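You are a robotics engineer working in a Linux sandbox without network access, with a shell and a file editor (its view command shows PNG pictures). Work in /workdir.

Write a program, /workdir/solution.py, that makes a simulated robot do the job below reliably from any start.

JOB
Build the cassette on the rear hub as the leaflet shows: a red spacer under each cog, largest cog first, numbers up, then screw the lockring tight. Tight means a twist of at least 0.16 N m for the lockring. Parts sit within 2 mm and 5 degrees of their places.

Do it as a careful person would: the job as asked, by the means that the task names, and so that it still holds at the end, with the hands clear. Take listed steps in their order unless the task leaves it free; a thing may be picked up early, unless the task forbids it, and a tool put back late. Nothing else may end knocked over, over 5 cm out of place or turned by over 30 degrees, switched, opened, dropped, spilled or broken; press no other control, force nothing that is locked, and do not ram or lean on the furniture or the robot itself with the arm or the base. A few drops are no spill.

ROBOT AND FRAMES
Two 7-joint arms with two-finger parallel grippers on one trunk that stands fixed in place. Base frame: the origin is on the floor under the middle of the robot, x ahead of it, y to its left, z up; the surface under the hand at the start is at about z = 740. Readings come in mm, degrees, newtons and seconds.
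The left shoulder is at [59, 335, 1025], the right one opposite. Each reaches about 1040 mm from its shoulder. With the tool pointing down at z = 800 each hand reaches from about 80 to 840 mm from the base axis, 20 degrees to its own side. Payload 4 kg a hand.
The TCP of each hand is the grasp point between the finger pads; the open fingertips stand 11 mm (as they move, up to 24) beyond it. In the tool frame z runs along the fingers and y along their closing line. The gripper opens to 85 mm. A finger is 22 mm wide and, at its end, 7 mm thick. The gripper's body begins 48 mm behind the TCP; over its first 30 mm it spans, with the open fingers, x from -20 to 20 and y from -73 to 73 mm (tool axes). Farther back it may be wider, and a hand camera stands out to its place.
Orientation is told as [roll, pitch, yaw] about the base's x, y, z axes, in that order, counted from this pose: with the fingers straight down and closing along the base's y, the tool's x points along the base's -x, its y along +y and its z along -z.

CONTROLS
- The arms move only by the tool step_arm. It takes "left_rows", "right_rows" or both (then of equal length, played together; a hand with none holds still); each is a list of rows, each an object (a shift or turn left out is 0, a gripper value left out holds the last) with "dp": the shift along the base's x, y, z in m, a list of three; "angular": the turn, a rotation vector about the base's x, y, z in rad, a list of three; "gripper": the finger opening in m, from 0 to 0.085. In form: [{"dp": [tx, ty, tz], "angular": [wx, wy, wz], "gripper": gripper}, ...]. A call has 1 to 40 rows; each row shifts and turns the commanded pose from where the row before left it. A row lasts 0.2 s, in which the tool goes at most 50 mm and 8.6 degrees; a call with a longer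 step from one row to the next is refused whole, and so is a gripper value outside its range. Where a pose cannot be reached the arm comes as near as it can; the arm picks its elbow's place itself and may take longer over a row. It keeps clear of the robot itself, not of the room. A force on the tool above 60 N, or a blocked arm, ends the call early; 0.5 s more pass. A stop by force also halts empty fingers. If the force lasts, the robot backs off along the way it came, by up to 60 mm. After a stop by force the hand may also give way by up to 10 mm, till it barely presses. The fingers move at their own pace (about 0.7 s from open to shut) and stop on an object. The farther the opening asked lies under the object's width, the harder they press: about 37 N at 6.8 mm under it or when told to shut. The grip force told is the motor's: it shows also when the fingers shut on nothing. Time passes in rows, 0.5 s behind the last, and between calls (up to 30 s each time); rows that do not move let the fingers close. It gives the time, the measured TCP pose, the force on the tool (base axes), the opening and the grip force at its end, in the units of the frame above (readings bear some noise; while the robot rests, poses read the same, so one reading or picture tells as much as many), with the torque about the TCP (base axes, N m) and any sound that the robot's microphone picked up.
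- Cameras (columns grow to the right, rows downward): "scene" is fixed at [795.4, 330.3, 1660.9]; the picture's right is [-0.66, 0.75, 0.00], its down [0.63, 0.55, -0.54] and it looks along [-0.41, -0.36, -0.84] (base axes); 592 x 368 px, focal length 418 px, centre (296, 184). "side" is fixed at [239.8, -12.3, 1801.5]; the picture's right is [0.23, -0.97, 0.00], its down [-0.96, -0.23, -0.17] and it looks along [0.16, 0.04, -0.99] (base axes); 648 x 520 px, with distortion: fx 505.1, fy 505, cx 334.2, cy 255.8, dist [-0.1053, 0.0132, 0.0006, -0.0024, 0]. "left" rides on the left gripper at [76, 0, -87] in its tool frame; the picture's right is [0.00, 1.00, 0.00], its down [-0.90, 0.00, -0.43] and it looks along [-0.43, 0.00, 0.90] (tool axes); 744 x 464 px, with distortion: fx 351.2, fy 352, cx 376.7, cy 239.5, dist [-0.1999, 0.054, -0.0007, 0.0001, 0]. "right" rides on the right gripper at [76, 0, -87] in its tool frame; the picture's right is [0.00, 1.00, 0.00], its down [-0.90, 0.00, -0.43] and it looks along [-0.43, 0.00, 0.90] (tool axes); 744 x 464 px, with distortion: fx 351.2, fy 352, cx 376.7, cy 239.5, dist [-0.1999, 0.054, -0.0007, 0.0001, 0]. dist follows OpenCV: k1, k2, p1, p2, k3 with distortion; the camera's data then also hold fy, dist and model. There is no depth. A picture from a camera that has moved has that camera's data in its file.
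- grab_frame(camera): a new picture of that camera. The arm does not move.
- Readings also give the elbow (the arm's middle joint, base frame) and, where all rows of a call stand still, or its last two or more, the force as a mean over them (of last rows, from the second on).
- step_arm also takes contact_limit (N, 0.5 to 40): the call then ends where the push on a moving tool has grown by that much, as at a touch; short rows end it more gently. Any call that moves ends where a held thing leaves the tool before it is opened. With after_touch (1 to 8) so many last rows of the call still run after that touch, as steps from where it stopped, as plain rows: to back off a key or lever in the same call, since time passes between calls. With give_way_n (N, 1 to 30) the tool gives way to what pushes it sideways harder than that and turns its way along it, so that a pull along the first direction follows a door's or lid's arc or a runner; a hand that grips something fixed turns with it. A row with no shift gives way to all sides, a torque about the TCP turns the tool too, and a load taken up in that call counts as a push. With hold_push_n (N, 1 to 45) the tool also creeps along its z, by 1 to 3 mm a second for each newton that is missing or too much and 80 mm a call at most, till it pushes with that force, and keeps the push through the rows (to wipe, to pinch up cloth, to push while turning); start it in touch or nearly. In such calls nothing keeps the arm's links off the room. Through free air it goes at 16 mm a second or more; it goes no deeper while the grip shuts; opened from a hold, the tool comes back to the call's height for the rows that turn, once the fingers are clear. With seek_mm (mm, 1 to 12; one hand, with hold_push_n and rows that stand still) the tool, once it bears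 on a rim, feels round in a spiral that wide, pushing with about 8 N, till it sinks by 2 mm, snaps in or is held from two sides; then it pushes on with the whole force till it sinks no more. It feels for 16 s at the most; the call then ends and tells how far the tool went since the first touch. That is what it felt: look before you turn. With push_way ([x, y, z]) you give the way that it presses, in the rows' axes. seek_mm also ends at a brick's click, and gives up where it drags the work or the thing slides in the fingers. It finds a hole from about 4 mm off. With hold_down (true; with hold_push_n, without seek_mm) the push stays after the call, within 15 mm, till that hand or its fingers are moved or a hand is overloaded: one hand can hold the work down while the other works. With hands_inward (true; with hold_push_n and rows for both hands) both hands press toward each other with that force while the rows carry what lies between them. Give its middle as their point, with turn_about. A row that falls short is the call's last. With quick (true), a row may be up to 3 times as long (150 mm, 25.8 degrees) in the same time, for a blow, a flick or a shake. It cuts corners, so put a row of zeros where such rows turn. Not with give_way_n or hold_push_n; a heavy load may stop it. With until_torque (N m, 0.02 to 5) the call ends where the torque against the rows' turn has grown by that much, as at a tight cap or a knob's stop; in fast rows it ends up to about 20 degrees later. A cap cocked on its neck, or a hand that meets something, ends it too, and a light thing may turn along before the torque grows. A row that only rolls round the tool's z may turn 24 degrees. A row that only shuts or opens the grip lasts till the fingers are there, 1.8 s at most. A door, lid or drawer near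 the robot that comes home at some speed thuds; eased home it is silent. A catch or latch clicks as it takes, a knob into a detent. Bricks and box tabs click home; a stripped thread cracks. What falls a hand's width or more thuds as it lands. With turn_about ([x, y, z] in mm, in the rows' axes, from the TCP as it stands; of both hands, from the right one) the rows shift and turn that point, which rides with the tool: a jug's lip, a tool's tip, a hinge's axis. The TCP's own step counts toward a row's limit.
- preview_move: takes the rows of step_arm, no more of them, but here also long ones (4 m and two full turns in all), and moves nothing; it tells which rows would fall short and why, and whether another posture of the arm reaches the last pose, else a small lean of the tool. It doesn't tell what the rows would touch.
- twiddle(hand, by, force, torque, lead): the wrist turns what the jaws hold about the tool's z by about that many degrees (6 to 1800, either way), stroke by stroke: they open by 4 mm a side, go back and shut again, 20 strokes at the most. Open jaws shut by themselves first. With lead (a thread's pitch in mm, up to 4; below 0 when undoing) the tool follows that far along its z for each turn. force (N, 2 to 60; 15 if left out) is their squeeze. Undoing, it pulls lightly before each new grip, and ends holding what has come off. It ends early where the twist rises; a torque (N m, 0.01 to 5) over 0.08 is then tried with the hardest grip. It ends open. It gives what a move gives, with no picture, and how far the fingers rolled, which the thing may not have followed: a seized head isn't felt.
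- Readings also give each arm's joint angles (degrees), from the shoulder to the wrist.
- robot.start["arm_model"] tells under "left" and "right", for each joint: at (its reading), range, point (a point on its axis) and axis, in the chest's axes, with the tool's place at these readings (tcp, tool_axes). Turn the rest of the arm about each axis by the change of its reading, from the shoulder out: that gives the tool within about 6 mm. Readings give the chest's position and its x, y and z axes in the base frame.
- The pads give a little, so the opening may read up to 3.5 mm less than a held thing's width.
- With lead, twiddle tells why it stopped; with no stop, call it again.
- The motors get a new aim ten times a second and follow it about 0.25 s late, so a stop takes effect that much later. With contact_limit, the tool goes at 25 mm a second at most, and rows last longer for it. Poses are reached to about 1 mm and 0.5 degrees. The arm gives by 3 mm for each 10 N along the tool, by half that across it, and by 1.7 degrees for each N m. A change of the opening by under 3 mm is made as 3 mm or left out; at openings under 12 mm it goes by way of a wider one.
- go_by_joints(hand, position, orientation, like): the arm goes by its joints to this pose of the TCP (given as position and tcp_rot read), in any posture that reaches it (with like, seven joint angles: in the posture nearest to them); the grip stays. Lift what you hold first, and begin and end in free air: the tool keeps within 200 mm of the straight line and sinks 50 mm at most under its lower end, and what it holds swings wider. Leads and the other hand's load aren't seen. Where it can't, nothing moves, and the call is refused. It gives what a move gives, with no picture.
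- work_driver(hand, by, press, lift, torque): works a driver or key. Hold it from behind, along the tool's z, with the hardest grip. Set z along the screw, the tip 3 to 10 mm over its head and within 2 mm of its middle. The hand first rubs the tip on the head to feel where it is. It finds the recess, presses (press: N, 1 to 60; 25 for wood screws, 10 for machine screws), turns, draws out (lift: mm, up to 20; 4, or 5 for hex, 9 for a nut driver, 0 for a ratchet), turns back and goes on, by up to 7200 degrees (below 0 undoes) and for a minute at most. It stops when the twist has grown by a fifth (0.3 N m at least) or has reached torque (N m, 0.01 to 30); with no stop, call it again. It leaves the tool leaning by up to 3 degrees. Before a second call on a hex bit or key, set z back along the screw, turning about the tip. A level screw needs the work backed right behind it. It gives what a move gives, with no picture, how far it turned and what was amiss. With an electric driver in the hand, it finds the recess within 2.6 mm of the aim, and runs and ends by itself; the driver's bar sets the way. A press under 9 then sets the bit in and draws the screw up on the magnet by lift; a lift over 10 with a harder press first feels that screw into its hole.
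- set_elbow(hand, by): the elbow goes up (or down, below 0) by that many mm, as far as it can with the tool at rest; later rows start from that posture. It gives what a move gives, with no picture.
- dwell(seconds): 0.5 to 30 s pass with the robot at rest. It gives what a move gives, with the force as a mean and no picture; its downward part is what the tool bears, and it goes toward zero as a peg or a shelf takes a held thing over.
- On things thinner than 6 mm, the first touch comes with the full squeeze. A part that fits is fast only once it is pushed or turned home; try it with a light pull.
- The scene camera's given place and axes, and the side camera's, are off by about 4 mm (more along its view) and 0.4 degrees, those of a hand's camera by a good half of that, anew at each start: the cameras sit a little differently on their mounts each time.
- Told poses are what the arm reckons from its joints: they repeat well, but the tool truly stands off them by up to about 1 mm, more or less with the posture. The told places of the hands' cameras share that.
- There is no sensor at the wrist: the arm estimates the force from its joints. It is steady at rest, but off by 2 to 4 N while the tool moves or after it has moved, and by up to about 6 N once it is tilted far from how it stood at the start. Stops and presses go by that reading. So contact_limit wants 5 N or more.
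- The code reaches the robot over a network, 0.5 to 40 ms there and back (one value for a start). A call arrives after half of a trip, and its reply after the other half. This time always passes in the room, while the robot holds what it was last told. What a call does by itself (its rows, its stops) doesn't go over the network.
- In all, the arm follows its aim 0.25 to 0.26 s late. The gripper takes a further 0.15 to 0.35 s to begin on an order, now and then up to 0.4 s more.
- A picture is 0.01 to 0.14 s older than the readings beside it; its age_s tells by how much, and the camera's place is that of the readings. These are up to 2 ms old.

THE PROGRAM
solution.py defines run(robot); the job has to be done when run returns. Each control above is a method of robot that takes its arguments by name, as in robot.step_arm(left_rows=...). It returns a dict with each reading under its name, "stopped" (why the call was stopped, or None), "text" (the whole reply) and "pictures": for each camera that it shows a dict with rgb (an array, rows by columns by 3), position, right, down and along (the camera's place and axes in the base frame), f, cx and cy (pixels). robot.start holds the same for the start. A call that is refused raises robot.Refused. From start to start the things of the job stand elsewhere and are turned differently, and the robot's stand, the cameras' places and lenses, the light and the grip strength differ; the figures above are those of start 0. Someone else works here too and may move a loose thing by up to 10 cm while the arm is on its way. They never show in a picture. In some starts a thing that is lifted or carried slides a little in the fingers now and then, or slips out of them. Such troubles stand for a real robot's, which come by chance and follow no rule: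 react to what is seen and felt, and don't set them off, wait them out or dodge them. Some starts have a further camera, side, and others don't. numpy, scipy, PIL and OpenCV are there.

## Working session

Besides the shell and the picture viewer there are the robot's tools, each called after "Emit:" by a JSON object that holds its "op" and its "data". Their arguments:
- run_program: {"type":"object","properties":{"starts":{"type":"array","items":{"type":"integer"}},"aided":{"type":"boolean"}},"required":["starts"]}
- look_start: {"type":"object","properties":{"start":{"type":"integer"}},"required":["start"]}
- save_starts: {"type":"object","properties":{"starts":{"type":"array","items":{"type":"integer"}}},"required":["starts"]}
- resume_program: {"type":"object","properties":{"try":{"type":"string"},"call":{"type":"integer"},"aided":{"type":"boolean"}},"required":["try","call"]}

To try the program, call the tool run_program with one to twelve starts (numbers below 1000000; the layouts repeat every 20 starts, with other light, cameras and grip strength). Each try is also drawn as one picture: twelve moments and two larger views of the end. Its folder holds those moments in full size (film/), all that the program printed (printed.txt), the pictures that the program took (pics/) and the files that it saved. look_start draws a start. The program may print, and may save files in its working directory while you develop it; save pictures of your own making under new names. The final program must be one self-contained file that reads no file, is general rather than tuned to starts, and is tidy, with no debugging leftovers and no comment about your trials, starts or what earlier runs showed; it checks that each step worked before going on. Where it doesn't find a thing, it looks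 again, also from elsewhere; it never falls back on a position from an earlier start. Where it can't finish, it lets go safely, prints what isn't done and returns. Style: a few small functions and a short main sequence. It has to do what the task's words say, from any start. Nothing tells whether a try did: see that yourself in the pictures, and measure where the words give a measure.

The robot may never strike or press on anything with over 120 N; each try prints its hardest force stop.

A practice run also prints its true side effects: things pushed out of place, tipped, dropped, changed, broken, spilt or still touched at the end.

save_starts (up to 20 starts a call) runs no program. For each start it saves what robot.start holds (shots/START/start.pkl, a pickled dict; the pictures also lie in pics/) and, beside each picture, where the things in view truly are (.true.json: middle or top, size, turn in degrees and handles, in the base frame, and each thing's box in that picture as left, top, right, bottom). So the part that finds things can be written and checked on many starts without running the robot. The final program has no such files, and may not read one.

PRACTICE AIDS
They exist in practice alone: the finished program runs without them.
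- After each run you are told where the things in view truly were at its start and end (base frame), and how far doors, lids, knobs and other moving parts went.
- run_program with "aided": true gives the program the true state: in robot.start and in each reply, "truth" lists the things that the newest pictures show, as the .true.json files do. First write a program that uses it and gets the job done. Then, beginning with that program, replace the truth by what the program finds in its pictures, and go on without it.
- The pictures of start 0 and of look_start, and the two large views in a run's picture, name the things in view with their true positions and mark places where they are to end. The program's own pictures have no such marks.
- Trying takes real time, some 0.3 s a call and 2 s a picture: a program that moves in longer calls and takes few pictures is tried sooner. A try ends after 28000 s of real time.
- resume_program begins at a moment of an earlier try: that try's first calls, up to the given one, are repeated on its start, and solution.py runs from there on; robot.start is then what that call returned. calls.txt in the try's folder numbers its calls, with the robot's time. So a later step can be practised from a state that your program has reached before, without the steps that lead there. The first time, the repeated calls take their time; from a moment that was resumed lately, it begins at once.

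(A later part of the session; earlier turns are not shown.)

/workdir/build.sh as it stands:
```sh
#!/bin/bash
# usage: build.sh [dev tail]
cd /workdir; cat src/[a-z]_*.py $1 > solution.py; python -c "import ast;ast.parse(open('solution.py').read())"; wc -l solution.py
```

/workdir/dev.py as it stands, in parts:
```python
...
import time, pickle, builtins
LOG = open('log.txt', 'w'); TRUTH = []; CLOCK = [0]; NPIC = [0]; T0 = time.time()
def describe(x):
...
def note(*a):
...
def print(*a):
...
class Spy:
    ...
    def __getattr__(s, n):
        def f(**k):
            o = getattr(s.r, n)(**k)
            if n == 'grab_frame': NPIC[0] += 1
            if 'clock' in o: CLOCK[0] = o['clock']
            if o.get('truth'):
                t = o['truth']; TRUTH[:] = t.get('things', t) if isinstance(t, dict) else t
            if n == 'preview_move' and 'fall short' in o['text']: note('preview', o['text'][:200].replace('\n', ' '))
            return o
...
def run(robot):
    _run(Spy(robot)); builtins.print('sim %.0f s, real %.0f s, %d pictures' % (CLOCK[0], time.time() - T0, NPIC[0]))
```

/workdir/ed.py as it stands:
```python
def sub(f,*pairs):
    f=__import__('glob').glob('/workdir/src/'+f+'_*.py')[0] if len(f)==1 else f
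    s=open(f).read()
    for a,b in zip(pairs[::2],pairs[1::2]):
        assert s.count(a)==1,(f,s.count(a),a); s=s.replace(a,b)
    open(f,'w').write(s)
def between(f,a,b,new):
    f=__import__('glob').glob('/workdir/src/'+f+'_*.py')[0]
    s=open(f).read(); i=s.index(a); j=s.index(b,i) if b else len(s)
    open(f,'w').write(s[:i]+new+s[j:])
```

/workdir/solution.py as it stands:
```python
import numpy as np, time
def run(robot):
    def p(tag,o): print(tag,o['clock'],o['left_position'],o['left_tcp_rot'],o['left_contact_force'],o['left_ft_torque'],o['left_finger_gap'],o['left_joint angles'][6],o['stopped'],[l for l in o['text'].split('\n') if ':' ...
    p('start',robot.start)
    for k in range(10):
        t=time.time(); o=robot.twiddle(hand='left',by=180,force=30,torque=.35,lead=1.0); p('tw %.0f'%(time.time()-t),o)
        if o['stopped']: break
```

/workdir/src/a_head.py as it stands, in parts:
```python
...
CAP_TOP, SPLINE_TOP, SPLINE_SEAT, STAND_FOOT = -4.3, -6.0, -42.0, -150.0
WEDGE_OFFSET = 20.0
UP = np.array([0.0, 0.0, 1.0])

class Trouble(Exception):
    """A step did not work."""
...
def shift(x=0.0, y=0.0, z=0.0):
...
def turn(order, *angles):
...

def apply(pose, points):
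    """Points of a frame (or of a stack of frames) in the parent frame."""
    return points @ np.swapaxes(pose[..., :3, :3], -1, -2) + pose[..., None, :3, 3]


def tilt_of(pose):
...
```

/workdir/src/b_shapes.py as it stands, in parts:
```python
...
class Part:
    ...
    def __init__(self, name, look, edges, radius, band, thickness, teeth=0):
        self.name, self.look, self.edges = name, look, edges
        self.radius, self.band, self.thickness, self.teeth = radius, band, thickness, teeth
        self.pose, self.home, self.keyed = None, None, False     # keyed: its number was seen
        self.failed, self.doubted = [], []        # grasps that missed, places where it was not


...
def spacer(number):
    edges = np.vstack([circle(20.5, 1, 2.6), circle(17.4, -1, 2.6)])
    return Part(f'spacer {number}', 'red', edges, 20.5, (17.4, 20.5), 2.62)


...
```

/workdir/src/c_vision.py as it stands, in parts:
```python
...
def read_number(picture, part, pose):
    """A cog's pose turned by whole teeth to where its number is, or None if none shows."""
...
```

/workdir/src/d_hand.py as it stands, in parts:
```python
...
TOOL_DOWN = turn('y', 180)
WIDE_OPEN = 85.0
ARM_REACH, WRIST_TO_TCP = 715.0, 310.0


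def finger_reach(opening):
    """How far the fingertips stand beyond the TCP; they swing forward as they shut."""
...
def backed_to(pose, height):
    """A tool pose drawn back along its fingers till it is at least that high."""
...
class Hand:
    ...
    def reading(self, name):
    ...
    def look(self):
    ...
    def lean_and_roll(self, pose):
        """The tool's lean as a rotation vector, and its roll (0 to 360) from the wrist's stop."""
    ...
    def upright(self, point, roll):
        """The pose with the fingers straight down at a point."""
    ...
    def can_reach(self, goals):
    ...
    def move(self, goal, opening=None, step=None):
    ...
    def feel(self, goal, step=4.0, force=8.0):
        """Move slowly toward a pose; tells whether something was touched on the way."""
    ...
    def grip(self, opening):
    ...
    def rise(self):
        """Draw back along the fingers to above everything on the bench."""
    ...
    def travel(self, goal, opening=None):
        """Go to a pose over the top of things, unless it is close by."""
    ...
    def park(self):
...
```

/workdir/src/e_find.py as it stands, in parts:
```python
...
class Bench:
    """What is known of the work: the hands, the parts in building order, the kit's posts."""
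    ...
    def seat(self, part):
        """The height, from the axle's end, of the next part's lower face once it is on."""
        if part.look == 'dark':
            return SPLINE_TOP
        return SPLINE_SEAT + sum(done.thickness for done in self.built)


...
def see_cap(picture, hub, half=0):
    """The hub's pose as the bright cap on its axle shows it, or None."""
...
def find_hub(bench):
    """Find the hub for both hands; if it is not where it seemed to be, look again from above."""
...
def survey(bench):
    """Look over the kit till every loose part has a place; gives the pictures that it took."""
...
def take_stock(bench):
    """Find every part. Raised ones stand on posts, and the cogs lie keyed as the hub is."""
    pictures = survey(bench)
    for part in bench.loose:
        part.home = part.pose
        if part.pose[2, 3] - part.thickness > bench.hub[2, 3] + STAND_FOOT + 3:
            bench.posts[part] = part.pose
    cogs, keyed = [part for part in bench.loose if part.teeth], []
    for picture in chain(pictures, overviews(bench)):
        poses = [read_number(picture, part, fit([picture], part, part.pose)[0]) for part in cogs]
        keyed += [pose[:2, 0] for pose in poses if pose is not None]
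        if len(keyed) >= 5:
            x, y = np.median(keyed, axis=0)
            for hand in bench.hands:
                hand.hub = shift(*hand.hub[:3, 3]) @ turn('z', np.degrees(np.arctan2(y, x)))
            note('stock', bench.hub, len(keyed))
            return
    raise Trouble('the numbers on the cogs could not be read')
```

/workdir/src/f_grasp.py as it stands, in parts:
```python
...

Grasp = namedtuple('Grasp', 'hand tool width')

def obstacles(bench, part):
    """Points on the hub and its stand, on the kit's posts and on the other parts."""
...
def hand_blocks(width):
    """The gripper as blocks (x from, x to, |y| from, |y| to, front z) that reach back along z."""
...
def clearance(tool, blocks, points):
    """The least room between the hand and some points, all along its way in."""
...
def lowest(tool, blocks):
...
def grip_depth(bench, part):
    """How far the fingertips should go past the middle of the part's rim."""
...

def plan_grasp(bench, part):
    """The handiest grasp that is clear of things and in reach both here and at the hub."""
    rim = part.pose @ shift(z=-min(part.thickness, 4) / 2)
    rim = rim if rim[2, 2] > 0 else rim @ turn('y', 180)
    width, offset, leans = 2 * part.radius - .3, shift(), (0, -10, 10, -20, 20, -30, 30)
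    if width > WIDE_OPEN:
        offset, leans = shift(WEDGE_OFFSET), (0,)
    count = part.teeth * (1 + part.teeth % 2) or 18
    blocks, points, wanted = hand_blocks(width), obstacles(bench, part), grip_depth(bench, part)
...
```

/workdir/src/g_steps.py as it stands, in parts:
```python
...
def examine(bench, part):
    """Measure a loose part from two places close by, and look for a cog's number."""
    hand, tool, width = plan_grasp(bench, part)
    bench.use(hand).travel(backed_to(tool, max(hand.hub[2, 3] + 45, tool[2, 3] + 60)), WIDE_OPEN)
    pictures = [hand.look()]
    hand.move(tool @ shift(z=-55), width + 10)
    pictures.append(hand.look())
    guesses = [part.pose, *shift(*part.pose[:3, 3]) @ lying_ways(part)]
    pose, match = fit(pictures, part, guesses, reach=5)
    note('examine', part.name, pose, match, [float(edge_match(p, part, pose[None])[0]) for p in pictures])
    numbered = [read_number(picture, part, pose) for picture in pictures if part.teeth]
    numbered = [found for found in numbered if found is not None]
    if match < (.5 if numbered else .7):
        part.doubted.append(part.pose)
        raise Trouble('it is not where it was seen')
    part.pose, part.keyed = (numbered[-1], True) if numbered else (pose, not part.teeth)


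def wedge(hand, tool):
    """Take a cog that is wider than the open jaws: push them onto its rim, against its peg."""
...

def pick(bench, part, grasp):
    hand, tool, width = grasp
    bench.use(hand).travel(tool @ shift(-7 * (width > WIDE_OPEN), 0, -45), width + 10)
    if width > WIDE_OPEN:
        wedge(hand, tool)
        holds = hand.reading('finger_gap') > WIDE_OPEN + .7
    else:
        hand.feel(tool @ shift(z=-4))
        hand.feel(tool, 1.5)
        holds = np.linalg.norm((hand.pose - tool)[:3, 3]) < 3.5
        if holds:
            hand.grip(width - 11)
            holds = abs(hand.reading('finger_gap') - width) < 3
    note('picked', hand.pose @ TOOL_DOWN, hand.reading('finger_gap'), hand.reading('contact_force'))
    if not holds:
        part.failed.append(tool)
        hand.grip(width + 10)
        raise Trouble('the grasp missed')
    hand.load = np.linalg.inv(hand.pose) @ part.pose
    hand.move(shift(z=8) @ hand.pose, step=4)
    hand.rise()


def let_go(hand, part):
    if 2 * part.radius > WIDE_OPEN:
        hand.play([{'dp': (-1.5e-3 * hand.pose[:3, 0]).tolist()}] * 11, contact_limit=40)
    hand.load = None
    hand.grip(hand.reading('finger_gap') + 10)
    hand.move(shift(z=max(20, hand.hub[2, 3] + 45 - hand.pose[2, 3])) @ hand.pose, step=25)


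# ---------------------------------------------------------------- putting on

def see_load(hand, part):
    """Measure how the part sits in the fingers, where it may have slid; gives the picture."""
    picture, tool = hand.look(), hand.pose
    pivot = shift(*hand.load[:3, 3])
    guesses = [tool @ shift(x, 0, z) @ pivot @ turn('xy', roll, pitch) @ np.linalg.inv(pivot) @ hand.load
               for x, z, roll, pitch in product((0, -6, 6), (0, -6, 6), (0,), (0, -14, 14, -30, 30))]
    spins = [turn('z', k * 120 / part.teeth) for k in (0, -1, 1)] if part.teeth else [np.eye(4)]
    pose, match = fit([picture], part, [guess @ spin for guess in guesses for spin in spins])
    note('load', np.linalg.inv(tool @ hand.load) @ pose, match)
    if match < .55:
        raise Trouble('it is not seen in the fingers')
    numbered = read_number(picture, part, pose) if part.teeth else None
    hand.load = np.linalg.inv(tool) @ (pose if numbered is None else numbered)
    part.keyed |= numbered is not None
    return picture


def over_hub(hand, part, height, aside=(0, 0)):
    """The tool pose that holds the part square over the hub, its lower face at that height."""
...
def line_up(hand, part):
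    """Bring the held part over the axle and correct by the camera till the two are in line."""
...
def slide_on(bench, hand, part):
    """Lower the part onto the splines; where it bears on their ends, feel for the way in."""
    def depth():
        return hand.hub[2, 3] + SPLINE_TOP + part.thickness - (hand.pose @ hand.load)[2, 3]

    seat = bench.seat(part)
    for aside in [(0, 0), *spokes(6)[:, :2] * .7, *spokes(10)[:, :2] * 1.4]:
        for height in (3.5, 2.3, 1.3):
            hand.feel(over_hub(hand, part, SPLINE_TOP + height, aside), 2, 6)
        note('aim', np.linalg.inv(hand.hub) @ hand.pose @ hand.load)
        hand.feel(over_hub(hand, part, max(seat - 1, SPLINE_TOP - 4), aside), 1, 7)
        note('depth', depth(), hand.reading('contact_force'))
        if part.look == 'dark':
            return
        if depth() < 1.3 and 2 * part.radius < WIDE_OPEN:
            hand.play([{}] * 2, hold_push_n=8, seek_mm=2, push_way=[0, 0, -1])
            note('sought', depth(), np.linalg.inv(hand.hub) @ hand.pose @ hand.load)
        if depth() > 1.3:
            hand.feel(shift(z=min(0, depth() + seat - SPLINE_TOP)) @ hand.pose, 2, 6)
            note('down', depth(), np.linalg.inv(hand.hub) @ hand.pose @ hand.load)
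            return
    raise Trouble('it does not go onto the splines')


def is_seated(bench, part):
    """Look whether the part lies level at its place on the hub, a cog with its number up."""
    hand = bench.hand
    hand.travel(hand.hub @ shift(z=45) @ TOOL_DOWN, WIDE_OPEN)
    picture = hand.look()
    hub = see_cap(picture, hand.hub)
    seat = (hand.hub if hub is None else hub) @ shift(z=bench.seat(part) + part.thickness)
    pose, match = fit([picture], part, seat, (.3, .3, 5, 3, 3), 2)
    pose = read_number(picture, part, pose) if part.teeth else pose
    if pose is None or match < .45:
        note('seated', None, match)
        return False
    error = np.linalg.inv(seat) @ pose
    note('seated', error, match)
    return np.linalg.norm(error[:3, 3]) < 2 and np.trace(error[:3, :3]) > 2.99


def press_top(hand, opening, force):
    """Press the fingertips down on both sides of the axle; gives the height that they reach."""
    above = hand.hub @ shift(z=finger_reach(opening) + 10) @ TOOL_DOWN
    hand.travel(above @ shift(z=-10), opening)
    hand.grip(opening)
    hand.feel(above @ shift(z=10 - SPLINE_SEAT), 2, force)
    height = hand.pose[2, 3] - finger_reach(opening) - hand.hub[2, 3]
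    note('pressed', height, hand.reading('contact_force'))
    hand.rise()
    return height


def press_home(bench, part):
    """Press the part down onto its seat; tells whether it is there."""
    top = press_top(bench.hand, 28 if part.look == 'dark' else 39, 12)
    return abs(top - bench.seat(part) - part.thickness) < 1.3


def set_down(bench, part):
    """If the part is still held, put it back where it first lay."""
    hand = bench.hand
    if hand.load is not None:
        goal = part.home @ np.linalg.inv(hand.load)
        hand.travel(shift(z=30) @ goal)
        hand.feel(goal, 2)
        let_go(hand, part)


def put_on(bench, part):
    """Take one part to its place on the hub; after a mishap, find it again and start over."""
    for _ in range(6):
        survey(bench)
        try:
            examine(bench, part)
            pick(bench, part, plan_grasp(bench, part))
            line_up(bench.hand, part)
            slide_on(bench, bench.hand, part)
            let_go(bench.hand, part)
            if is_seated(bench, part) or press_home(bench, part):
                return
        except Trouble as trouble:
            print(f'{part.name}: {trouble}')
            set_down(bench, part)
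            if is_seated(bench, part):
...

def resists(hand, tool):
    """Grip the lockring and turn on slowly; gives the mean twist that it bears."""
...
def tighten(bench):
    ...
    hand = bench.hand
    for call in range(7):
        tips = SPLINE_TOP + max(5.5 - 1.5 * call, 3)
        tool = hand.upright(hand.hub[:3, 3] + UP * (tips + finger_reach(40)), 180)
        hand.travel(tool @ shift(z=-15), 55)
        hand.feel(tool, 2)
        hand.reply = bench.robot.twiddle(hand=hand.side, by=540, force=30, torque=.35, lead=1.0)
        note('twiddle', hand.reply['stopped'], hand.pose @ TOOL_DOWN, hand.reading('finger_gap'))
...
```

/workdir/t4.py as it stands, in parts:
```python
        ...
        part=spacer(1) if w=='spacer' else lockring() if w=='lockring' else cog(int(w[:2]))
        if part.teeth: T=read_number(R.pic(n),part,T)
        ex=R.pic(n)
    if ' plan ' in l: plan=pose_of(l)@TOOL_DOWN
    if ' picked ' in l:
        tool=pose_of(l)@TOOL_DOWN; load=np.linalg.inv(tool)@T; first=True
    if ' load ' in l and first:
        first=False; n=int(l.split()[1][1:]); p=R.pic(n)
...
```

View /workdir/v/a.png

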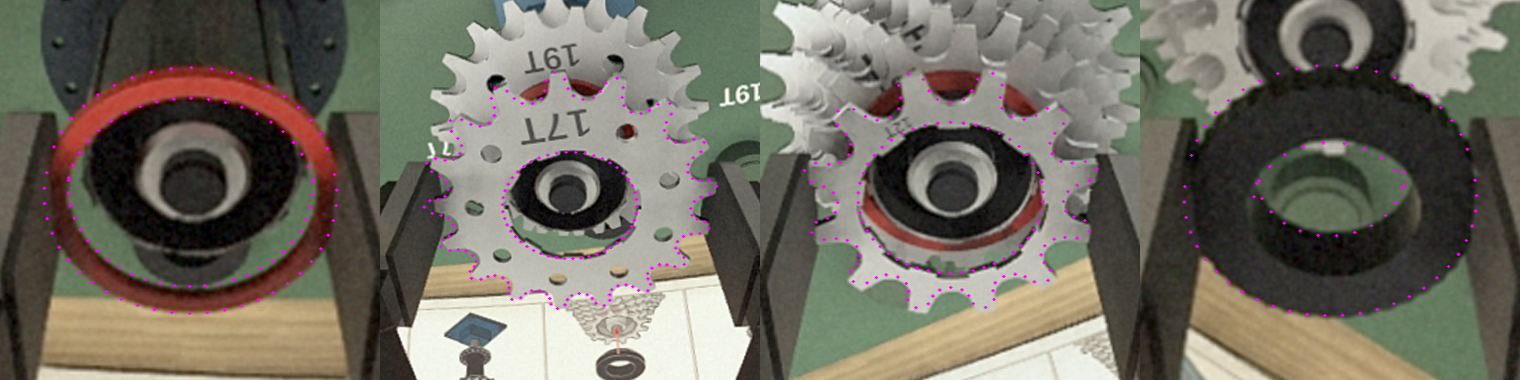

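```bash
cd /workdir && cat > edit2.py <<'EOF'
from ed import *
between('f',"def plan_grasp",None,'''def grasps(part, face, depth, wedged=False, leans=(0,)):
    """Ways to take a part whose upper face is given: (tool pose, width, lean).

    The jaws go across it. One that is too wide for that is wedged into them against its peg,
    or else pinched between bore and rim.
    """
    width, offsets = 2 * part.radius - .3, [shift()]
    if wedged:
        offsets, leans = [shift(WEDGE_OFFSET)], (0,)
    elif width > WIDE_OPEN:
        width = part.radius - BORE_CHORD
        offsets = [shift(y=side * (BORE_CHORD + width / 2)) for side in (-1, 1)]
    count = part.teeth * (1 + part.teeth % 2) or 18
    rim = face @ shift(z=-min(part.thickness, 4) / 2)
    for spin, offset, lean in product(np.arange(count) * 360 / count, offsets, leans):
        bite = depth - 8 * abs(np.sin(np.radians(lean))) * (depth < 5)
        tool = rim @ turn('z', spin) @ offset @ turn('y', lean) @ TOOL_DOWN
        yield tool @ shift(z=bite - finger_reach(width)), width, lean


def plan_grasp(bench, part):
    """The handiest grasp that is clear of things and in reach both here and at the hub."""
    wedged = part.too_wide and np.linalg.norm((part.pose - part.home)[:3, 3]) < 6
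    depth = 1 if part.too_wide and not wedged else grip_depth(bench, part)
    points = obstacles(bench, part)
    points = points[np.linalg.norm(points - part.pose[:3, 3], axis=1) < 220]
    options = []
    for tool, width, lean in grasps(part, part.pose, depth, wedged, (0, -10, 10, -20, 20, -30, 30)):
        blocks = hand_blocks(width)
        lack = max(0, bench.hub[2, 3] + STAND_FOOT - 1 - lowest(tool, blocks)) / -tool[2, 2]
        tool = tool @ shift(z=-lack)
        room = clearance(tool, blocks, points)
        cost = (abs(lean) / 8 + tilt_of(tool) / 20 + lack / 3 + 3 * max(0, 1.5 + lack - depth)
                + .5 * max(0, 4 - room) + 3 * max(0, -room))
        cost += sum(2 * (np.trace(tool[:3, :3].T @ old[:3, :3]) > 2.8) for old in part.failed)
        for hand in bench.hands:
            route = [backed_to(tool, hand.hub[2, 3] + 45), tool,
                     hand.hub @ shift(z=30) @ np.linalg.inv(part.pose) @ tool]
            rolls = np.array([hand.lean_and_roll(pose)[1] for pose in [hand.pose] + route])
            stretch = max(map(hand.stretch, route))
            across = hand.sign * (bench.hub[1, 3] - tool[1, 3])
            options.append((cost + np.abs(rolls[1] - [rolls[0], 180 - 145 * hand.sign]).sum() / 200
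                            + stretch / 200 + max(0, stretch - ARM_REACH) + max(0, across - 110)
                            + max(0, abs(rolls[1:] - 180).max() - 165), route, room,
                            Grasp(hand, tool, width)))
    options.sort(key=lambda option: option[0])
    for cost, route, room, grasp in options[:12]:
        if bench.use(grasp.hand).can_reach(route):
            note('plan', part.name, grasp.hand.side, grasp.tool @ TOOL_DOWN, 'cost', cost, 'room', room)
            return grasp
    raise Trouble('it is out of reach')


''')
sub('a',"WEDGE_OFFSET = 20.0\n","""WIDE_OPEN = 85.0
WEDGE_OFFSET = 20.0       # how far off its middle the jaws wedge a cog that is wider than they open
BORE_CHORD = 12.3         # how far from a cog's middle a finger bears in its bore
""")
sub('d',"WIDE_OPEN = 85.0\n","")
sub('b',"        self.pose, self.home,","        self.too_wide = 2 * radius > WIDE_OPEN\n        self.pose, self.home,")
sub('e',"""    if part.teeth:
        others = [turn('z', k * 120 / part.teeth) for k in range(3)]
    else:
        others = [np.eye(4)] + [shift(z=-10) @ turn('y', 180)] * (part.look == 'dark')
    return np.array([lean @ other for lean in leans for other in others])
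""","""    return np.array([lean @ spin for lean in leans for spin in part.spins])
""")
sub('b',"        self.too_wide =","        self.spins = [turn('z', k * 120 / teeth) for k in (0, -1, 1)] if teeth else [np.eye(4)]\n        self.too_wide =")
sub('g',"    spins = [turn('z', k * 120 / part.teeth) for k in (0, -1, 1)] if part.teeth else [np.eye(4)]\n","","for spin in spins]","for spin in part.spins]",
"""def let_go(hand, part):
    if 2 * part.radius > WIDE_OPEN:
""","""def let_go(hand):
    if hand.reading('finger_gap') > WIDE_OPEN:
""","let_go(hand, part)","let_go(hand)","let_go(bench.hand, part)","let_go(bench.hand)",
"""        hand.feel(over_hub(hand, part, max(seat - 1, SPLINE_TOP - 4), aside), 1, 7)
""","""        push = 12 if part.teeth and not part.too_wide else 8
        hand.feel(over_hub(hand, part, max(seat - 2.5, SPLINE_TOP - 5), aside), 1, push)
""","        if depth() < 1.3 and 2 * part.radius < WIDE_OPEN:","        if depth() < 2.3 and not part.too_wide:","        if depth() > 1.3:","        if depth() > 2.3:",
"""        if part.look == 'dark':
            return
""","",
"""    seat = bench.seat(part)
    for aside in""","""    seat = bench.seat(part)
    for aside in""")
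sub('g',"""        note('aim', np.linalg.inv(hand.hub) @ hand.pose @ hand.load)
""","""        note('aim', np.linalg.inv(hand.hub) @ hand.pose @ hand.load)
        if part.look == 'dark':
            hand.feel(over_hub(hand, part, seat - 1.5), 1, 6)
            return
""")
sub('g',"# ---------------------------------------------------------------- putting on\n",'''def turn_over(bench, part):
    """Pass the held part to the other hand, which takes it from its other face."""
    giver, taker = bench.hand, bench.hands[bench.hand is bench.hands[0]]
    meeting = shift(450, 0, 1060) @ turn('x', -90 * giver.sign) @ TOOL_DOWN
    giver.move(shift(450, 100 * giver.sign, 1060) @ turn('x', -90 * giver.sign) @ TOOL_DOWN)
    face = meeting @ giver.load @ shift(z=-part.thickness) @ turn('y', 180)

    def fingertips(tool, width):
        return apply(tool, np.array([[0, side * (width / 2 + 4), 20] for side in (-1, 1)]))

    def merit(grasp):
        apart = fingertips(*grasp[:2])[:, None] - fingertips(meeting, grasp[1])
        return min(np.linalg.norm(apart[..., ::2], axis=-1).min(), 35) + grasp[0][:3, 0] @ [-2, 0, 3]

    tool, width, _ = max(grasps(part, face, 3 if part.too_wide else grip_depth(bench, part)), key=merit)
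    note('meeting', giver.pose, tool)
    taker.move(tool @ shift(z=-100), width + 12)
    giver.move(meeting)
    taker.move(tool @ shift(z=-30))
    taker.feel(tool, 2)
    taker.grip(width - 11)
    note('taken', taker.pose, giver.pose, taker.reading('finger_gap'), taker.reading('contact_force'))
    if abs(taker.reading('finger_gap') - width) < 3:
        taker.load, giver.load, bench.hand = np.linalg.inv(taker.pose) @ face, None, taker
        part.keyed = not part.teeth
    empty = giver if bench.hand is taker else taker
    empty.grip(width + 12)
    empty.move(empty.pose @ shift(z=-100), step=20)
    empty.park()
    bench.hand.move(bench.hand.upright(bench.hub[:3, 3] + UP * 90, 180 - 145 * bench.hand.sign))
    see_load(bench.hand, part)


# ---------------------------------------------------------------- putting on
''')
between('g',"def is_seated","def press_top",'''def is_seated(bench, part, released):
    """Look whether the part lies level at its place; in doubt, press it down and feel."""
    hand = bench.hand
    hand.travel(hand.hub @ shift(z=45) @ TOOL_DOWN, WIDE_OPEN)
    picture, top = hand.look(), bench.seat(part) + part.thickness
    hub = see_cap(picture, hand.hub)
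    seat = (hand.hub if hub is None else hub) @ shift(z=top)
    pose, match = fit([picture], part, seat, (.3, .3, 4, 3, 3), 2)
    pose = read_number(picture, part, pose) if part.teeth else pose
    note('seated', None if pose is None else np.linalg.inv(seat) @ pose, match)
    if pose is not None and match > .45:
        error = np.linalg.inv(seat) @ pose
        if np.linalg.norm(error[:3, 3]) < 2.2 and np.trace(error[:3, :3]) > 2.99:
            return True
    elif not released:
        return False
    return abs(press_top(hand, 28 if part.look == 'dark' else 39, 12) - top + .4) < 1.2


''')
between('g',"def press_home","def set_down","")
between('g',"def put_on","def resists",'''def fetch(bench, part):
    """Get the part into a hand with its upper face toward the palm, fit to go on the hub."""
    examine(bench, part)
    grasp = plan_grasp(bench, part)
    pick(bench, part, grasp)
    if not part.keyed:
        see_load(bench.hand, part)
    if not part.keyed:
        turn_over(bench, part)
    if not part.keyed:
        raise Trouble('its number does not show')
    if part.too_wide and grasp.width < WIDE_OPEN:
        set_down(bench, part)
        examine(bench, part)
        grasp = plan_grasp(bench, part)
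        if grasp.width < WIDE_OPEN:
            raise Trouble('it did not go back onto its peg')
        pick(bench, part, grasp)


def put_on(bench, part):
    """Take one part to its place on the hub; after a mishap, find it again and start over."""
    for _ in range(6):
        survey(bench)
        released = False
        try:
            fetch(bench, part)
            line_up(bench.hand, part)
            slide_on(bench, bench.hand, part)
            let_go(bench.hand)
            released = True
        except Trouble as trouble:
            print(f'{part.name}: {trouble}')
            set_down(bench, part)
        if is_seated(bench, part, released):
            return
        part.pose = None
    raise Trouble(f'the {part.name} could not be put on')


''')
sub('g',"""        hand.feel(goal, 2)
        let_go(hand)
""","""        hand.feel(goal, 2)
        let_go(hand)
        part.pose = part.home
""","""    for call in range(7):
        tips = SPLINE_TOP + max(5.5 - 1.5 * call, 3)
        tool = hand.upright(hand.hub[:3, 3] + UP * (tips + finger_reach(40)), 180)
        hand.travel(tool @ shift(z=-15), 55)
        hand.feel(tool, 2)
""","""    tool = hand.upright(hand.hub[:3, 3] + UP * (SPLINE_TOP + 2 + finger_reach(40)), 180)
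    for _ in range(7):
        hand.travel(tool @ shift(z=-15), 55)
        hand.feel(tool, 2)
""")
EOF
python edit2.py && python - <<'EOF'
from ed import *
sub('dev.py',"            o = getattr(s.r, n)(**k)\n","            t0 = time.time(); o = getattr(s.r, n)(**k); SPENT[n] = SPENT.get(n, 0) + time.time() - t0\n",
"LOG = open","SPENT = {}; LOG = open",
"time.time() - T0, NPIC[0]))","time.time() - T0, NPIC[0]), {k: round(v) for k, v in SPENT.items()})")
EOF
cat > x1.py <<'EOF'
def _run(robot):
    bench = Bench(robot); find_hub(bench); take_stock(bench)
    pickle.dump([(p.name, p.pose) for p in bench.loose] + [(h.hub, h.mount_error) for h in bench.hands], open('state.pkl', 'wb'))
    part = bench.loose[5]
    examine(bench, part); pick(bench, part, plan_grasp(bench, part))
    try:
        turn_over(bench, part); note('keyed', part.keyed)
        turn_over(bench, part); note('keyed', part.keyed)
    except Trouble as t: print(t)
    set_down(bench, part); examine(bench, part)
EOF
cat dev.py x1.py > tail.py; ./build.sh tail.py
```

```text
1003 solution.py
```

Emit:
{"op": "run_program", "data": {"starts": [40], "aided": true}}

```text
start 40: the program crashed; ended at 82 s after 40 calls; force stops 0; side effects: none; picture: runs/031_start40/film.png
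truly, at the start (base frame, mm): cassette spacer middle [374.0, 207.0, 755.0], turned -90.0 degrees; twenty-one-tooth cog middle [570.0, 186.0, 761.0], turned -90.0 degrees; cassette spacer middle [374.0, 138.0, 755.0], turned -90.0 degrees; nineteen-tooth cog middle [635.0, 90.0, 761.0], turned -90.0 degrees; cassette spacer middle [374.0, 69.0, 755.0], turned -90.0 degrees; seventeen-tooth cog middle [635.0, -88.0, 761.0], turned -90.0 degrees; cassette spacer middle [374.0, 0.0, 755.0], turned -90.0 degrees; sixteen-tooth cog middle [568.0, -190.0, 761.0], turned -90.0 degrees; cassette spacer middle [374.0, -69.0, 755.0], turned -90.0 degrees; fifteen-tooth cog middle [458.0, 198.0, 761.0], turned -90.0 degrees; cassette spacer middle [374.0, -138.0, 755.0], turned -90.0 degrees; fourteen-tooth cog middle [462.0, 103.0, 761.0], turned -90.0 degrees; cassette spacer middle [374.0, -207.0, 755.0], turned -90.0 degrees; thirteen-tooth cog middle [462.0, -103.0, 761.0], turned -90.0 degrees; cassette spacer middle [442.0, 0.0, 755.0], turned -90.0 degrees; twelve-tooth cog middle [458.0, -198.0, 761.0], turned -90.0 degrees
truly, at the end (base frame, mm): cassette spacer middle [374.0, 207.0, 755.0], turned -90.0 degrees; twenty-one-tooth cog middle [570.0, 186.0, 761.0], turned -90.0 degrees; cassette spacer middle [374.0, 138.0, 755.0], turned -90.0 degrees; nineteen-tooth cog middle [635.0, 90.0, 761.0], turned -90.0 degrees; cassette spacer middle [374.0, 69.0, 755.0], turned -90.0 degrees; seventeen-tooth cog middle [635.0, -88.0, 761.0], turned -90.0 degrees; cassette spacer middle [374.0, 0.0, 755.0], turned -90.0 degrees; sixteen-tooth cog middle [568.0, -190.0, 761.0], turned -90.0 degrees; cassette spacer middle [374.0, -69.0, 755.0], turned -90.0 degrees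; fifteen-tooth cog middle [458.0, 198.0, 761.0], turned -90.0 degrees; cassette spacer middle [374.0, -138.0, 755.0], turned -90.0 degrees; fourteen-tooth cog middle [462.0, 103.0, 761.0], turned -90.0 degrees; cassette spacer middle [374.0, -207.0, 755.0], turned -90.0 degrees; thirteen-tooth cog middle [462.0, -103.0, 761.0], turned -90.0 degrees; cassette spacer middle [442.0, 0.0, 755.0], turned -90.0 degrees; twelve-tooth cog middle [458.0, -198.0, 761.0], turned -90.0 degrees
Traceback (most recent call last):
  File "solution.py", line 993, in run
    _run(Spy(robot)); builtins.print('sim %.0f s, real %.0f s, %d pictures' % (CLOCK[0], time.time() - T0, NPIC[0]), {k: round(v) for k, v in SPENT.items()})
    ~~~~^^^^^^^^^^^^
  File "solution.py", line 998, in _run
    examine(bench, part); pick(bench, part, plan_grasp(bench, part))
    ~~~~~~~^^^^^^^^^^^^^
  File "solution.py", line 682, in examine
    hand, tool, width = plan_grasp(bench, part)
                        ~~~~~~~~~~^^^^^^^^^^^^^
  File "solution.py", line 648, in plan_grasp
    depth = 1 if part.too_wide and not wedged else grip_depth(bench, part)
                                                   ~~~~~~~~~~^^^^^^^^^^^^^
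  File "solution.py", line 621, in grip_depth
    below = bench.seat(part) - (bench.built[-1].thickness if part.teeth else 0)
                                ~~~~~~~~~~~^^^^
IndexError: list index out of range
```

```bash
cd /workdir && python - <<'EOF'
from ed import *
sub('f',"below = bench.seat(part) - (bench.built[-1].thickness if part.teeth else 0)","below = bench.seat(part) - SPACER_THICKNESS * bool(part.teeth)")
sub('b',"(17.4, 20.5), 2.62)","(17.4, 20.5), SPACER_THICKNESS)")
sub('a',"WIDE_OPEN = 85.0\n","SPACER_THICKNESS = 2.62\nWIDE_OPEN = 85.0\n")
EOF
cat > x1.py <<'EOF'
def lay(bench, part, x, y):
    hand = bench.hand; goal = shift(x, y, 746) @ np.linalg.inv(hand.load)
    goal = hand.upright(goal[:3, 3] * [0, 0, 1] + [x, y, 0], 180 - 140 * hand.sign); goal[:2, 3] -= (goal @ hand.load)[:2, 3] - [x, y]
    hand.travel(shift(z=30) @ goal); hand.feel(goal, 2); hand.load = None; hand.grip(hand.reading('finger_gap') + 12); hand.rise(); part.pose = None
def _run(robot):
    bench = Bench(robot); find_hub(bench); take_stock(bench)
    part = bench.loose[5]
    examine(bench, part); pick(bench, part, plan_grasp(bench, part))
    turn_over(bench, part); note('keyed', part.keyed)
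    lay(bench, part, 548, 92 * bench.hand.sign)
    survey(bench); fetch(bench, part); note('keyed', part.keyed); set_down(bench, part); examine(bench, part)
    part = bench.loose[1]; examine(bench, part); hand = bench.hand
    tool = part.pose @ turn('z', 360 / 21) @ shift(28) @ TOOL_DOWN @ shift(z=5 - finger_reach(82))
    hand.travel(tool @ shift(z=-30), 85); hand.feel(tool); hand.grip(60); note('gap', hand.reading('finger_gap')); hand.load = np.linalg.inv(hand.pose) @ part.pose; hand.rise()
    lay(bench, part, 548, -95)
    survey(bench); fetch(bench, part); note('keyed', part.keyed); set_down(bench, part); examine(bench, part)
EOF
cat dev.py x1.py > tail.py; ./build.sh tail.py
```

```text
1010 solution.py
```

Emit:
{"op": "run_program", "data": {"starts": [40], "aided": true}}

```text
start 40: the program crashed; ended at 154 s after 81 calls; force stops 0; side effects: none; picture: runs/032_start40/film.png
truly, at the start (base frame, mm): cassette spacer middle [374.0, 207.0, 755.0], turned -90.0 degrees; twenty-one-tooth cog middle [570.0, 186.0, 761.0], turned -90.0 degrees; cassette spacer middle [374.0, 138.0, 755.0], turned -90.0 degrees; nineteen-tooth cog middle [635.0, 90.0, 761.0], turned -90.0 degrees; cassette spacer middle [374.0, 69.0, 755.0], turned -90.0 degrees; seventeen-tooth cog middle [635.0, -88.0, 761.0], turned -90.0 degrees; cassette spacer middle [374.0, 0.0, 755.0], turned -90.0 degrees; sixteen-tooth cog middle [568.0, -190.0, 761.0], turned -90.0 degrees; cassette spacer middle [374.0, -69.0, 755.0], turned -90.0 degrees; fifteen-tooth cog middle [458.0, 198.0, 761.0], turned -90.0 degrees; cassette spacer middle [374.0, -138.0, 755.0], turned -90.0 degrees; fourteen-tooth cog middle [462.0, 103.0, 761.0], turned -90.0 degrees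; cassette spacer middle [374.0, -207.0, 755.0], turned -90.0 degrees; thirteen-tooth cog middle [462.0, -103.0, 761.0], turned -90.0 degrees; cassette spacer middle [442.0, 0.0, 755.0], turned -90.0 degrees; twelve-tooth cog middle [458.0, -198.0, 761.0], turned -90.0 degrees
truly, at the end (base frame, mm): cassette spacer middle [374.0, 207.0, 755.0], turned -90.0 degrees; twenty-one-tooth cog middle [570.0, 186.0, 761.0], turned -90.0 degrees; cassette spacer middle [374.0, 138.0, 755.0], turned -90.0 degrees; nineteen-tooth cog middle [635.0, 90.0, 761.0], turned -90.0 degrees; cassette spacer middle [374.0, 69.0, 755.0], turned -90.0 degrees; seventeen-tooth cog middle [545.0, 89.0, 745.0], turned 158.0 degrees; cassette spacer middle [374.0, 0.0, 755.0], turned -90.0 degrees; sixteen-tooth cog middle [568.0, -190.0, 761.0], turned -90.0 degrees; cassette spacer middle [374.0, -69.0, 755.0], turned -90.0 degrees; fifteen-tooth cog middle [458.0, 198.0, 761.0], turned -90.0 degrees; cassette spacer middle [374.0, -138.0, 755.0], turned -90.0 degrees; fourteen-tooth cog middle [462.0, 103.0, 761.0], turned -90.0 degrees; cassette spacer middle [374.0, -207.0, 755.0], turned -90.0 degrees; thirteen-tooth cog middle [462.0, -103.0, 761.0], turned -90.0 degrees; cassette spacer middle [442.0, 0.0, 755.0], turned -90.0 degrees; twelve-tooth cog middle [458.0, -198.0, 761.0], turned -90.0 degrees
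Traceback (most recent call last):
  File "solution.py", line 994, in run
    _run(Spy(robot)); builtins.print('sim %.0f s, real %.0f s, %d pictures' % (CLOCK[0], time.time() - T0, NPIC[0]), {k: round(v) for k, v in SPENT.items()})
    ~~~~^^^^^^^^^^^^
  File "solution.py", line 1005, in _run
    survey(bench); fetch(bench, part); note('keyed', part.keyed); set_down(bench, part); examine(bench, part)
                   ~~~~~^^^^^^^^^^^^^
  File "solution.py", line 882, in fetch
    pick(bench, part, grasp)
    ~~~~^^^^^^^^^^^^^^^^^^^^
  File "solution.py", line 720, in pick
    hand.grip(width - 11)
    ~~~~~~~~~^^^^^^^^^^^^
  File "solution.py", line 360, in grip
    self.play([{'gripper': float(np.clip(opening, 0, WIDE_OPEN)) / 1000}, {}, {}])
    ~~~~~~~~~^^^^^^^^^^^^^^^^^^^^^^^^^^^^^^^^^^^^^^^^^^^^^^^^^^^^^^^^^^^^^^^^^^^^^
  File "solution.py", line 334, in play
    raise Trouble('it slipped out of the fingers')
<run_path>.Trouble: it slipped out of the fingers
```

```bash
cd /workdir; sed -n '/ stock /,$p' runs/032*/log.txt | cut -c1-230
```

```text
   58 p13 stock [524.8, 0.7, 894.3]/[0.0, 0.0, -0.1] 8
   72 p13 plan 17T cog right [635.5, -88.2, 765.3]/[-0.1, 1.5, 105.5] cost 4.83 room 14.41
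   76 p15 examine 17T cog [634.5, -86.2, 762.4]/[-0.3, -0.1, 0.0] 0.98 [1.0, 0.9630080461502075] TRUE seventeen [635.0, -88.0, 761.0] -90.0 0
   76 p15 number 17T cog [0.25, 0.96] 0
   76 p15 number 17T cog [0.23, 0.96] 0
   76 p15 plan 17T cog right [634.5, -86.1, 768.1]/[0.0, 0.3, 105.9] cost 4.56 room 14.01
   83 p15 picked [635.0, -86.6, 768.5]/[0.2, 0.7, 105.9] 72.9 [1.0, 0.5, -0.1]
   97 p15 meeting [450.8, -98.2, 1059.8]/[90.1, 0.1, 179.7] [450.7, 13.7, 1060.3]/[-89.7, -52.9, 179.3]
  109 p15 taken [450.8, 13.7, 1059.9]/[-90.2, -52.6, 179.6] [449.3, 0.4, 1059.5]/[90.1, 0.0, 180.0] 72.9 [-3.2, 4.0, 1.5]
  121 p16 load [-0.3, -0.6, -0.1]/[-0.1, -0.9, -0.3] 0.66
  121 p16 number 17T cog [0.24, 0.24] 14
  121 p16 keyed False
  134 p17 found 17T cog [546.5, 92.2, 748.5]/[-1.5, -0.8, 13.5] 0.8
  134 p17 plan 17T cog left [546.3, 92.5, 759.9]/[-1.7, -0.2, 34.6] cost 5.3 room 7.79
  139 p19 examine 17T cog [548.1, 92.3, 745.4]/[0.6, 0.7, -7.1] 0.93 [0.9314920902252197, 0.9330482482910156] TRUE seventeen [549.0, 92.0, 745.0] 157.0 180
  139 p19 number 17T cog [0.27, 0.29] 2
  139 p19 number 17T cog [0.22, 0.22] 15
  143 p19 plan 17T cog right [548.3, 92.2, 758.6]/[-0.0, 0.9, -49.5] cost 9.27 room 1.66
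```

View /workdir/runs/032_start40/film.png

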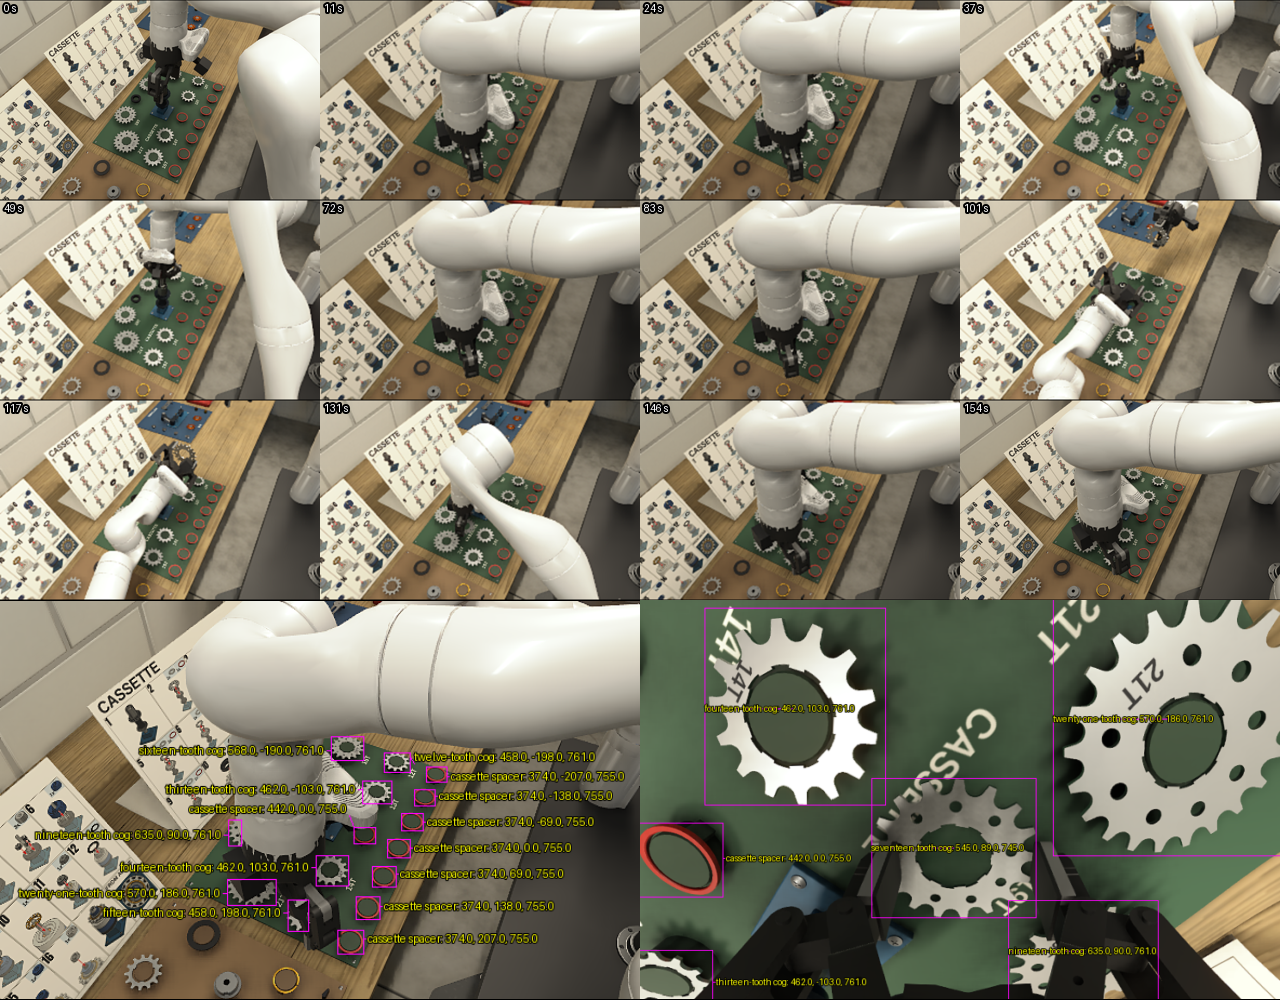

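```bash
cd /workdir && cat > edit3.py <<'EOF'
from ed import *
sub('f',"Grasp = namedtuple('Grasp', 'hand tool width')","Grasp = namedtuple('Grasp', 'hand tool width on_mat')",
"Grasp(hand, tool, width)))","Grasp(hand, tool, width, lack > 0)))",
"def plan_grasp(bench, part):","def plan_grasp(bench, part, hands):","        for hand in bench.hands:\n            route","        for hand in hands:\n            route",
"for old in part.failed)","for old in part.tried)","bench.hub[2, 3] + STAND_FOOT - 1 - lowest","bench.hub[2, 3] + STAND_FOOT - lowest")
sub('b',"self.failed, self.doubted = [], []        # grasps that missed, places where it was not","self.tried, self.doubted = [], []         # grasps tried, places where it was not")
sub('g',"hand, tool, width = plan_grasp(bench, part)\n    bench.use(hand).travel(backed_to","hand, tool, width, _ = plan_grasp(bench, part, bench.hands)\n    hand.travel(backed_to",
"""    numbered = [read_number(picture""","""    if tilt_of(pose) < 3:
        pose = shift(*pose[:3, 3]) @ heading(pose[:, 0])
    numbered = [read_number(picture""")
sub('a',"def apply(",'''def heading(way):
    """The level frame whose x runs along a direction."""
    return turn('z', np.degrees(np.arctan2(way[1], way[0])))


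def apply(''')
sub('e',"""            x, y = np.median(keyed, axis=0)
""","","turn('z', np.degrees(np.arctan2(y, x)))","heading(np.median(keyed, axis=0))")
between('g',"def pick(","def let_go",'''def pick(bench, part):
    """Examine the part, take it and lift it; tells whether it could be taken across its width."""
    examine(bench, part)
    hand, tool, width, on_mat = plan_grasp(bench, part, [bench.hand])
    part.tried.append(tool)
    hand.travel(tool @ shift(-7 * (width > WIDE_OPEN), 0, -45), width + 10)
    if width > WIDE_OPEN:
        wedge(hand, tool)
        holds = hand.reading('finger_gap') > WIDE_OPEN + .7
    else:
        hand.feel(tool @ shift(z=-4))
        hand.feel(tool @ shift(z=8 * on_mat), 1.5, 6)
        holds = (np.linalg.inv(tool) @ hand.pose)[2, 3] > -3
        if holds:
            hand.grip(width - 11)
            holds = abs(hand.reading('finger_gap') - width) < 3
    note('picked', hand.pose @ TOOL_DOWN, hand.reading('finger_gap'), hand.reading('contact_force'))
    if not holds:
        hand.grip(width + 10)
        raise Trouble('the grasp missed')
    hand.load = np.linalg.inv(hand.pose) @ part.pose
    hand.move(shift(z=8) @ hand.pose, step=4)
    hand.rise()
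    return width > part.radius


''')
between('g',"def fetch(","def put_on",'''def fetch(bench, part):
    """Get the part into a hand, number up and with its bore free."""
    across = pick(bench, part)
    if not part.keyed:
        see_load(bench.hand, part)
    if not part.keyed:
        turn_over(bench, part)
    if not across:
        set_down(bench, part)
        across = pick(bench, part)
    if not (across and part.keyed):
        raise Trouble('it does not lie right in the hand')


''')
sub('x1.py',"examine(bench, part); pick(bench, part, plan_grasp(bench, part))","pick(bench, part)")
EOF
python edit3.py; cat dev.py x1.py > tail.py; ./build.sh tail.py
```

```text
1013 solution.py
```

Emit:
{"op": "run_program", "data": {"starts": [40], "aided": true}}

```text
start 40: the program crashed; ended at 160 s after 81 calls; force stops 0; side effects: cog is still touched; picture: runs/033_start40/film.png
truly, at the start (base frame, mm): cassette spacer middle [374.0, 207.0, 755.0], turned -90.0 degrees; twenty-one-tooth cog middle [570.0, 186.0, 761.0], turned -90.0 degrees; cassette spacer middle [374.0, 138.0, 755.0], turned -90.0 degrees; nineteen-tooth cog middle [635.0, 90.0, 761.0], turned -90.0 degrees; cassette spacer middle [374.0, 69.0, 755.0], turned -90.0 degrees; seventeen-tooth cog middle [635.0, -88.0, 761.0], turned -90.0 degrees; cassette spacer middle [374.0, 0.0, 755.0], turned -90.0 degrees; sixteen-tooth cog middle [568.0, -190.0, 761.0], turned -90.0 degrees; cassette spacer middle [374.0, -69.0, 755.0], turned -90.0 degrees; fifteen-tooth cog middle [458.0, 198.0, 761.0], turned -90.0 degrees; cassette spacer middle [374.0, -138.0, 755.0], turned -90.0 degrees; fourteen-tooth cog middle [462.0, 103.0, 761.0], turned -90.0 degrees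; cassette spacer middle [374.0, -207.0, 755.0], turned -90.0 degrees; thirteen-tooth cog middle [462.0, -103.0, 761.0], turned -90.0 degrees; cassette spacer middle [442.0, 0.0, 755.0], turned -90.0 degrees; twelve-tooth cog middle [458.0, -198.0, 761.0], turned -90.0 degrees
truly, at the end (base frame, mm): cassette spacer middle [374.0, 207.0, 755.0], turned -90.0 degrees; twenty-one-tooth cog middle [570.0, 186.0, 761.0], turned -90.0 degrees; cassette spacer middle [374.0, 138.0, 755.0], turned -90.0 degrees; nineteen-tooth cog middle [635.0, 90.0, 761.0], turned -90.0 degrees; cassette spacer middle [374.0, 69.0, 755.0], turned -90.0 degrees; seventeen-tooth cog middle [549.0, 90.0, 745.0], turned 40.0 degrees; cassette spacer middle [374.0, 0.0, 755.0], turned -90.0 degrees; sixteen-tooth cog middle [568.0, -190.0, 761.0], turned -90.0 degrees; cassette spacer middle [374.0, -69.0, 755.0], turned -90.0 degrees; fifteen-tooth cog middle [458.0, 198.0, 761.0], turned -90.0 degrees; cassette spacer middle [374.0, -138.0, 755.0], turned -90.0 degrees; fourteen-tooth cog middle [462.0, 103.0, 761.0], turned -90.0 degrees; cassette spacer middle [374.0, -207.0, 755.0], turned -90.0 degrees; thirteen-tooth cog middle [462.0, -103.0, 761.0], turned -90.0 degrees; cassette spacer middle [442.0, 0.0, 755.0], turned -90.0 degrees; twelve-tooth cog middle [458.0, -198.0, 761.0], turned -90.0 degrees
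Traceback (most recent call last):
  File "solution.py", line 997, in run
    _run(Spy(robot)); builtins.print('sim %.0f s, real %.0f s, %d pictures' % (CLOCK[0], time.time() - T0, NPIC[0]), {k: round(v) for k, v in SPENT.items()})
    ~~~~^^^^^^^^^^^^
  File "solution.py", line 1008, in _run
    survey(bench); fetch(bench, part); note('keyed', part.keyed); set_down(bench, part); examine(bench, part)
                   ~~~~~^^^^^^^^^^^^^
  File "solution.py", line 889, in fetch
    across = pick(bench, part)
  File "solution.py", line 729, in pick
    hand.grip(width - 11)
    ~~~~~~~~~^^^^^^^^^^^^
  File "solution.py", line 365, in grip
    self.play([{'gripper': float(np.clip(opening, 0, WIDE_OPEN)) / 1000}, {}, {}])
    ~~~~~~~~~^^^^^^^^^^^^^^^^^^^^^^^^^^^^^^^^^^^^^^^^^^^^^^^^^^^^^^^^^^^^^^^^^^^^^
  File "solution.py", line 339, in play
    raise Trouble('it slipped out of the fingers')
<run_path>.Trouble: it slipped out of the fingers
```

```bash
cd /workdir; sed -n '/ keyed /,$p' runs/033*/log.txt | cut -c1-230; tail -6 runs/033*/calls.txt; ls runs/033*/film; grep -n -i "pad\|finger\|tip" common.py | head -20
```

```text
  129 p17 keyed False
  142 p18 found 17T cog [548.1, 91.8, 747.1]/[-3.0, -0.6, 1.4] 0.78
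  146 p18 plan 17T cog right [547.9, 92.5, 760.9]/[-1.3, -2.7, -51.6] cost 10.84 room 2.93
  151 p20 examine 17T cog [547.8, 93.7, 748.2]/[0.7, 0.6, -18.2] 0.94 [0.9455922245979309, 0.9263824224472046] TRUE seventeen [549.0, 91.0, 745.0] 40.0 180
  151 p20 number 17T cog [0.28, 0.29] 4
  151 p20 number 17T cog [0.2, 0.24] 4
  151 p20 plan 17T cog right [547.8, 93.7, 759.3]/[0.0, -0.0, -50.0] cost 6.46 room 2.09
76 150.6 s grab_frame
77 151.1 s preview_move
78 152.0 s step_arm
79 154.7 s step_arm
80 157.1 s step_arm
81 159.7 s step_arm
00_0s.png
01_11s.png
02_24s.png
03_37s.png
04_49s.png
05_75s.png
06_89s.png
07_101s.png
08_115s.png
09_131s.png
10_146s.png
11_160s.png
14:    def gap(s): return s.last[s.side+'_finger_gap']
42:        print(tag,k[0],'t',r['clock'],'p',r[k+'_position'],'err',np.round(s.pos()-s.p,1).tolist(),'rot',r[k+'_tcp_rot'],'F',r[k+'_contact_force'],'T',r[k+'_ft_torque'],'gap',r[k+'_finger_gap'],r[k+'_grip_force'],'stop',r['stopped'],flush=True)
46:        p=dict(r['pictures'][cam]); p['tcp']=s.pos(); p['R']=s.rot(); p['gap']=s.last[s.side+'_finger_gap']; p['truth']=r.get('truth')
```

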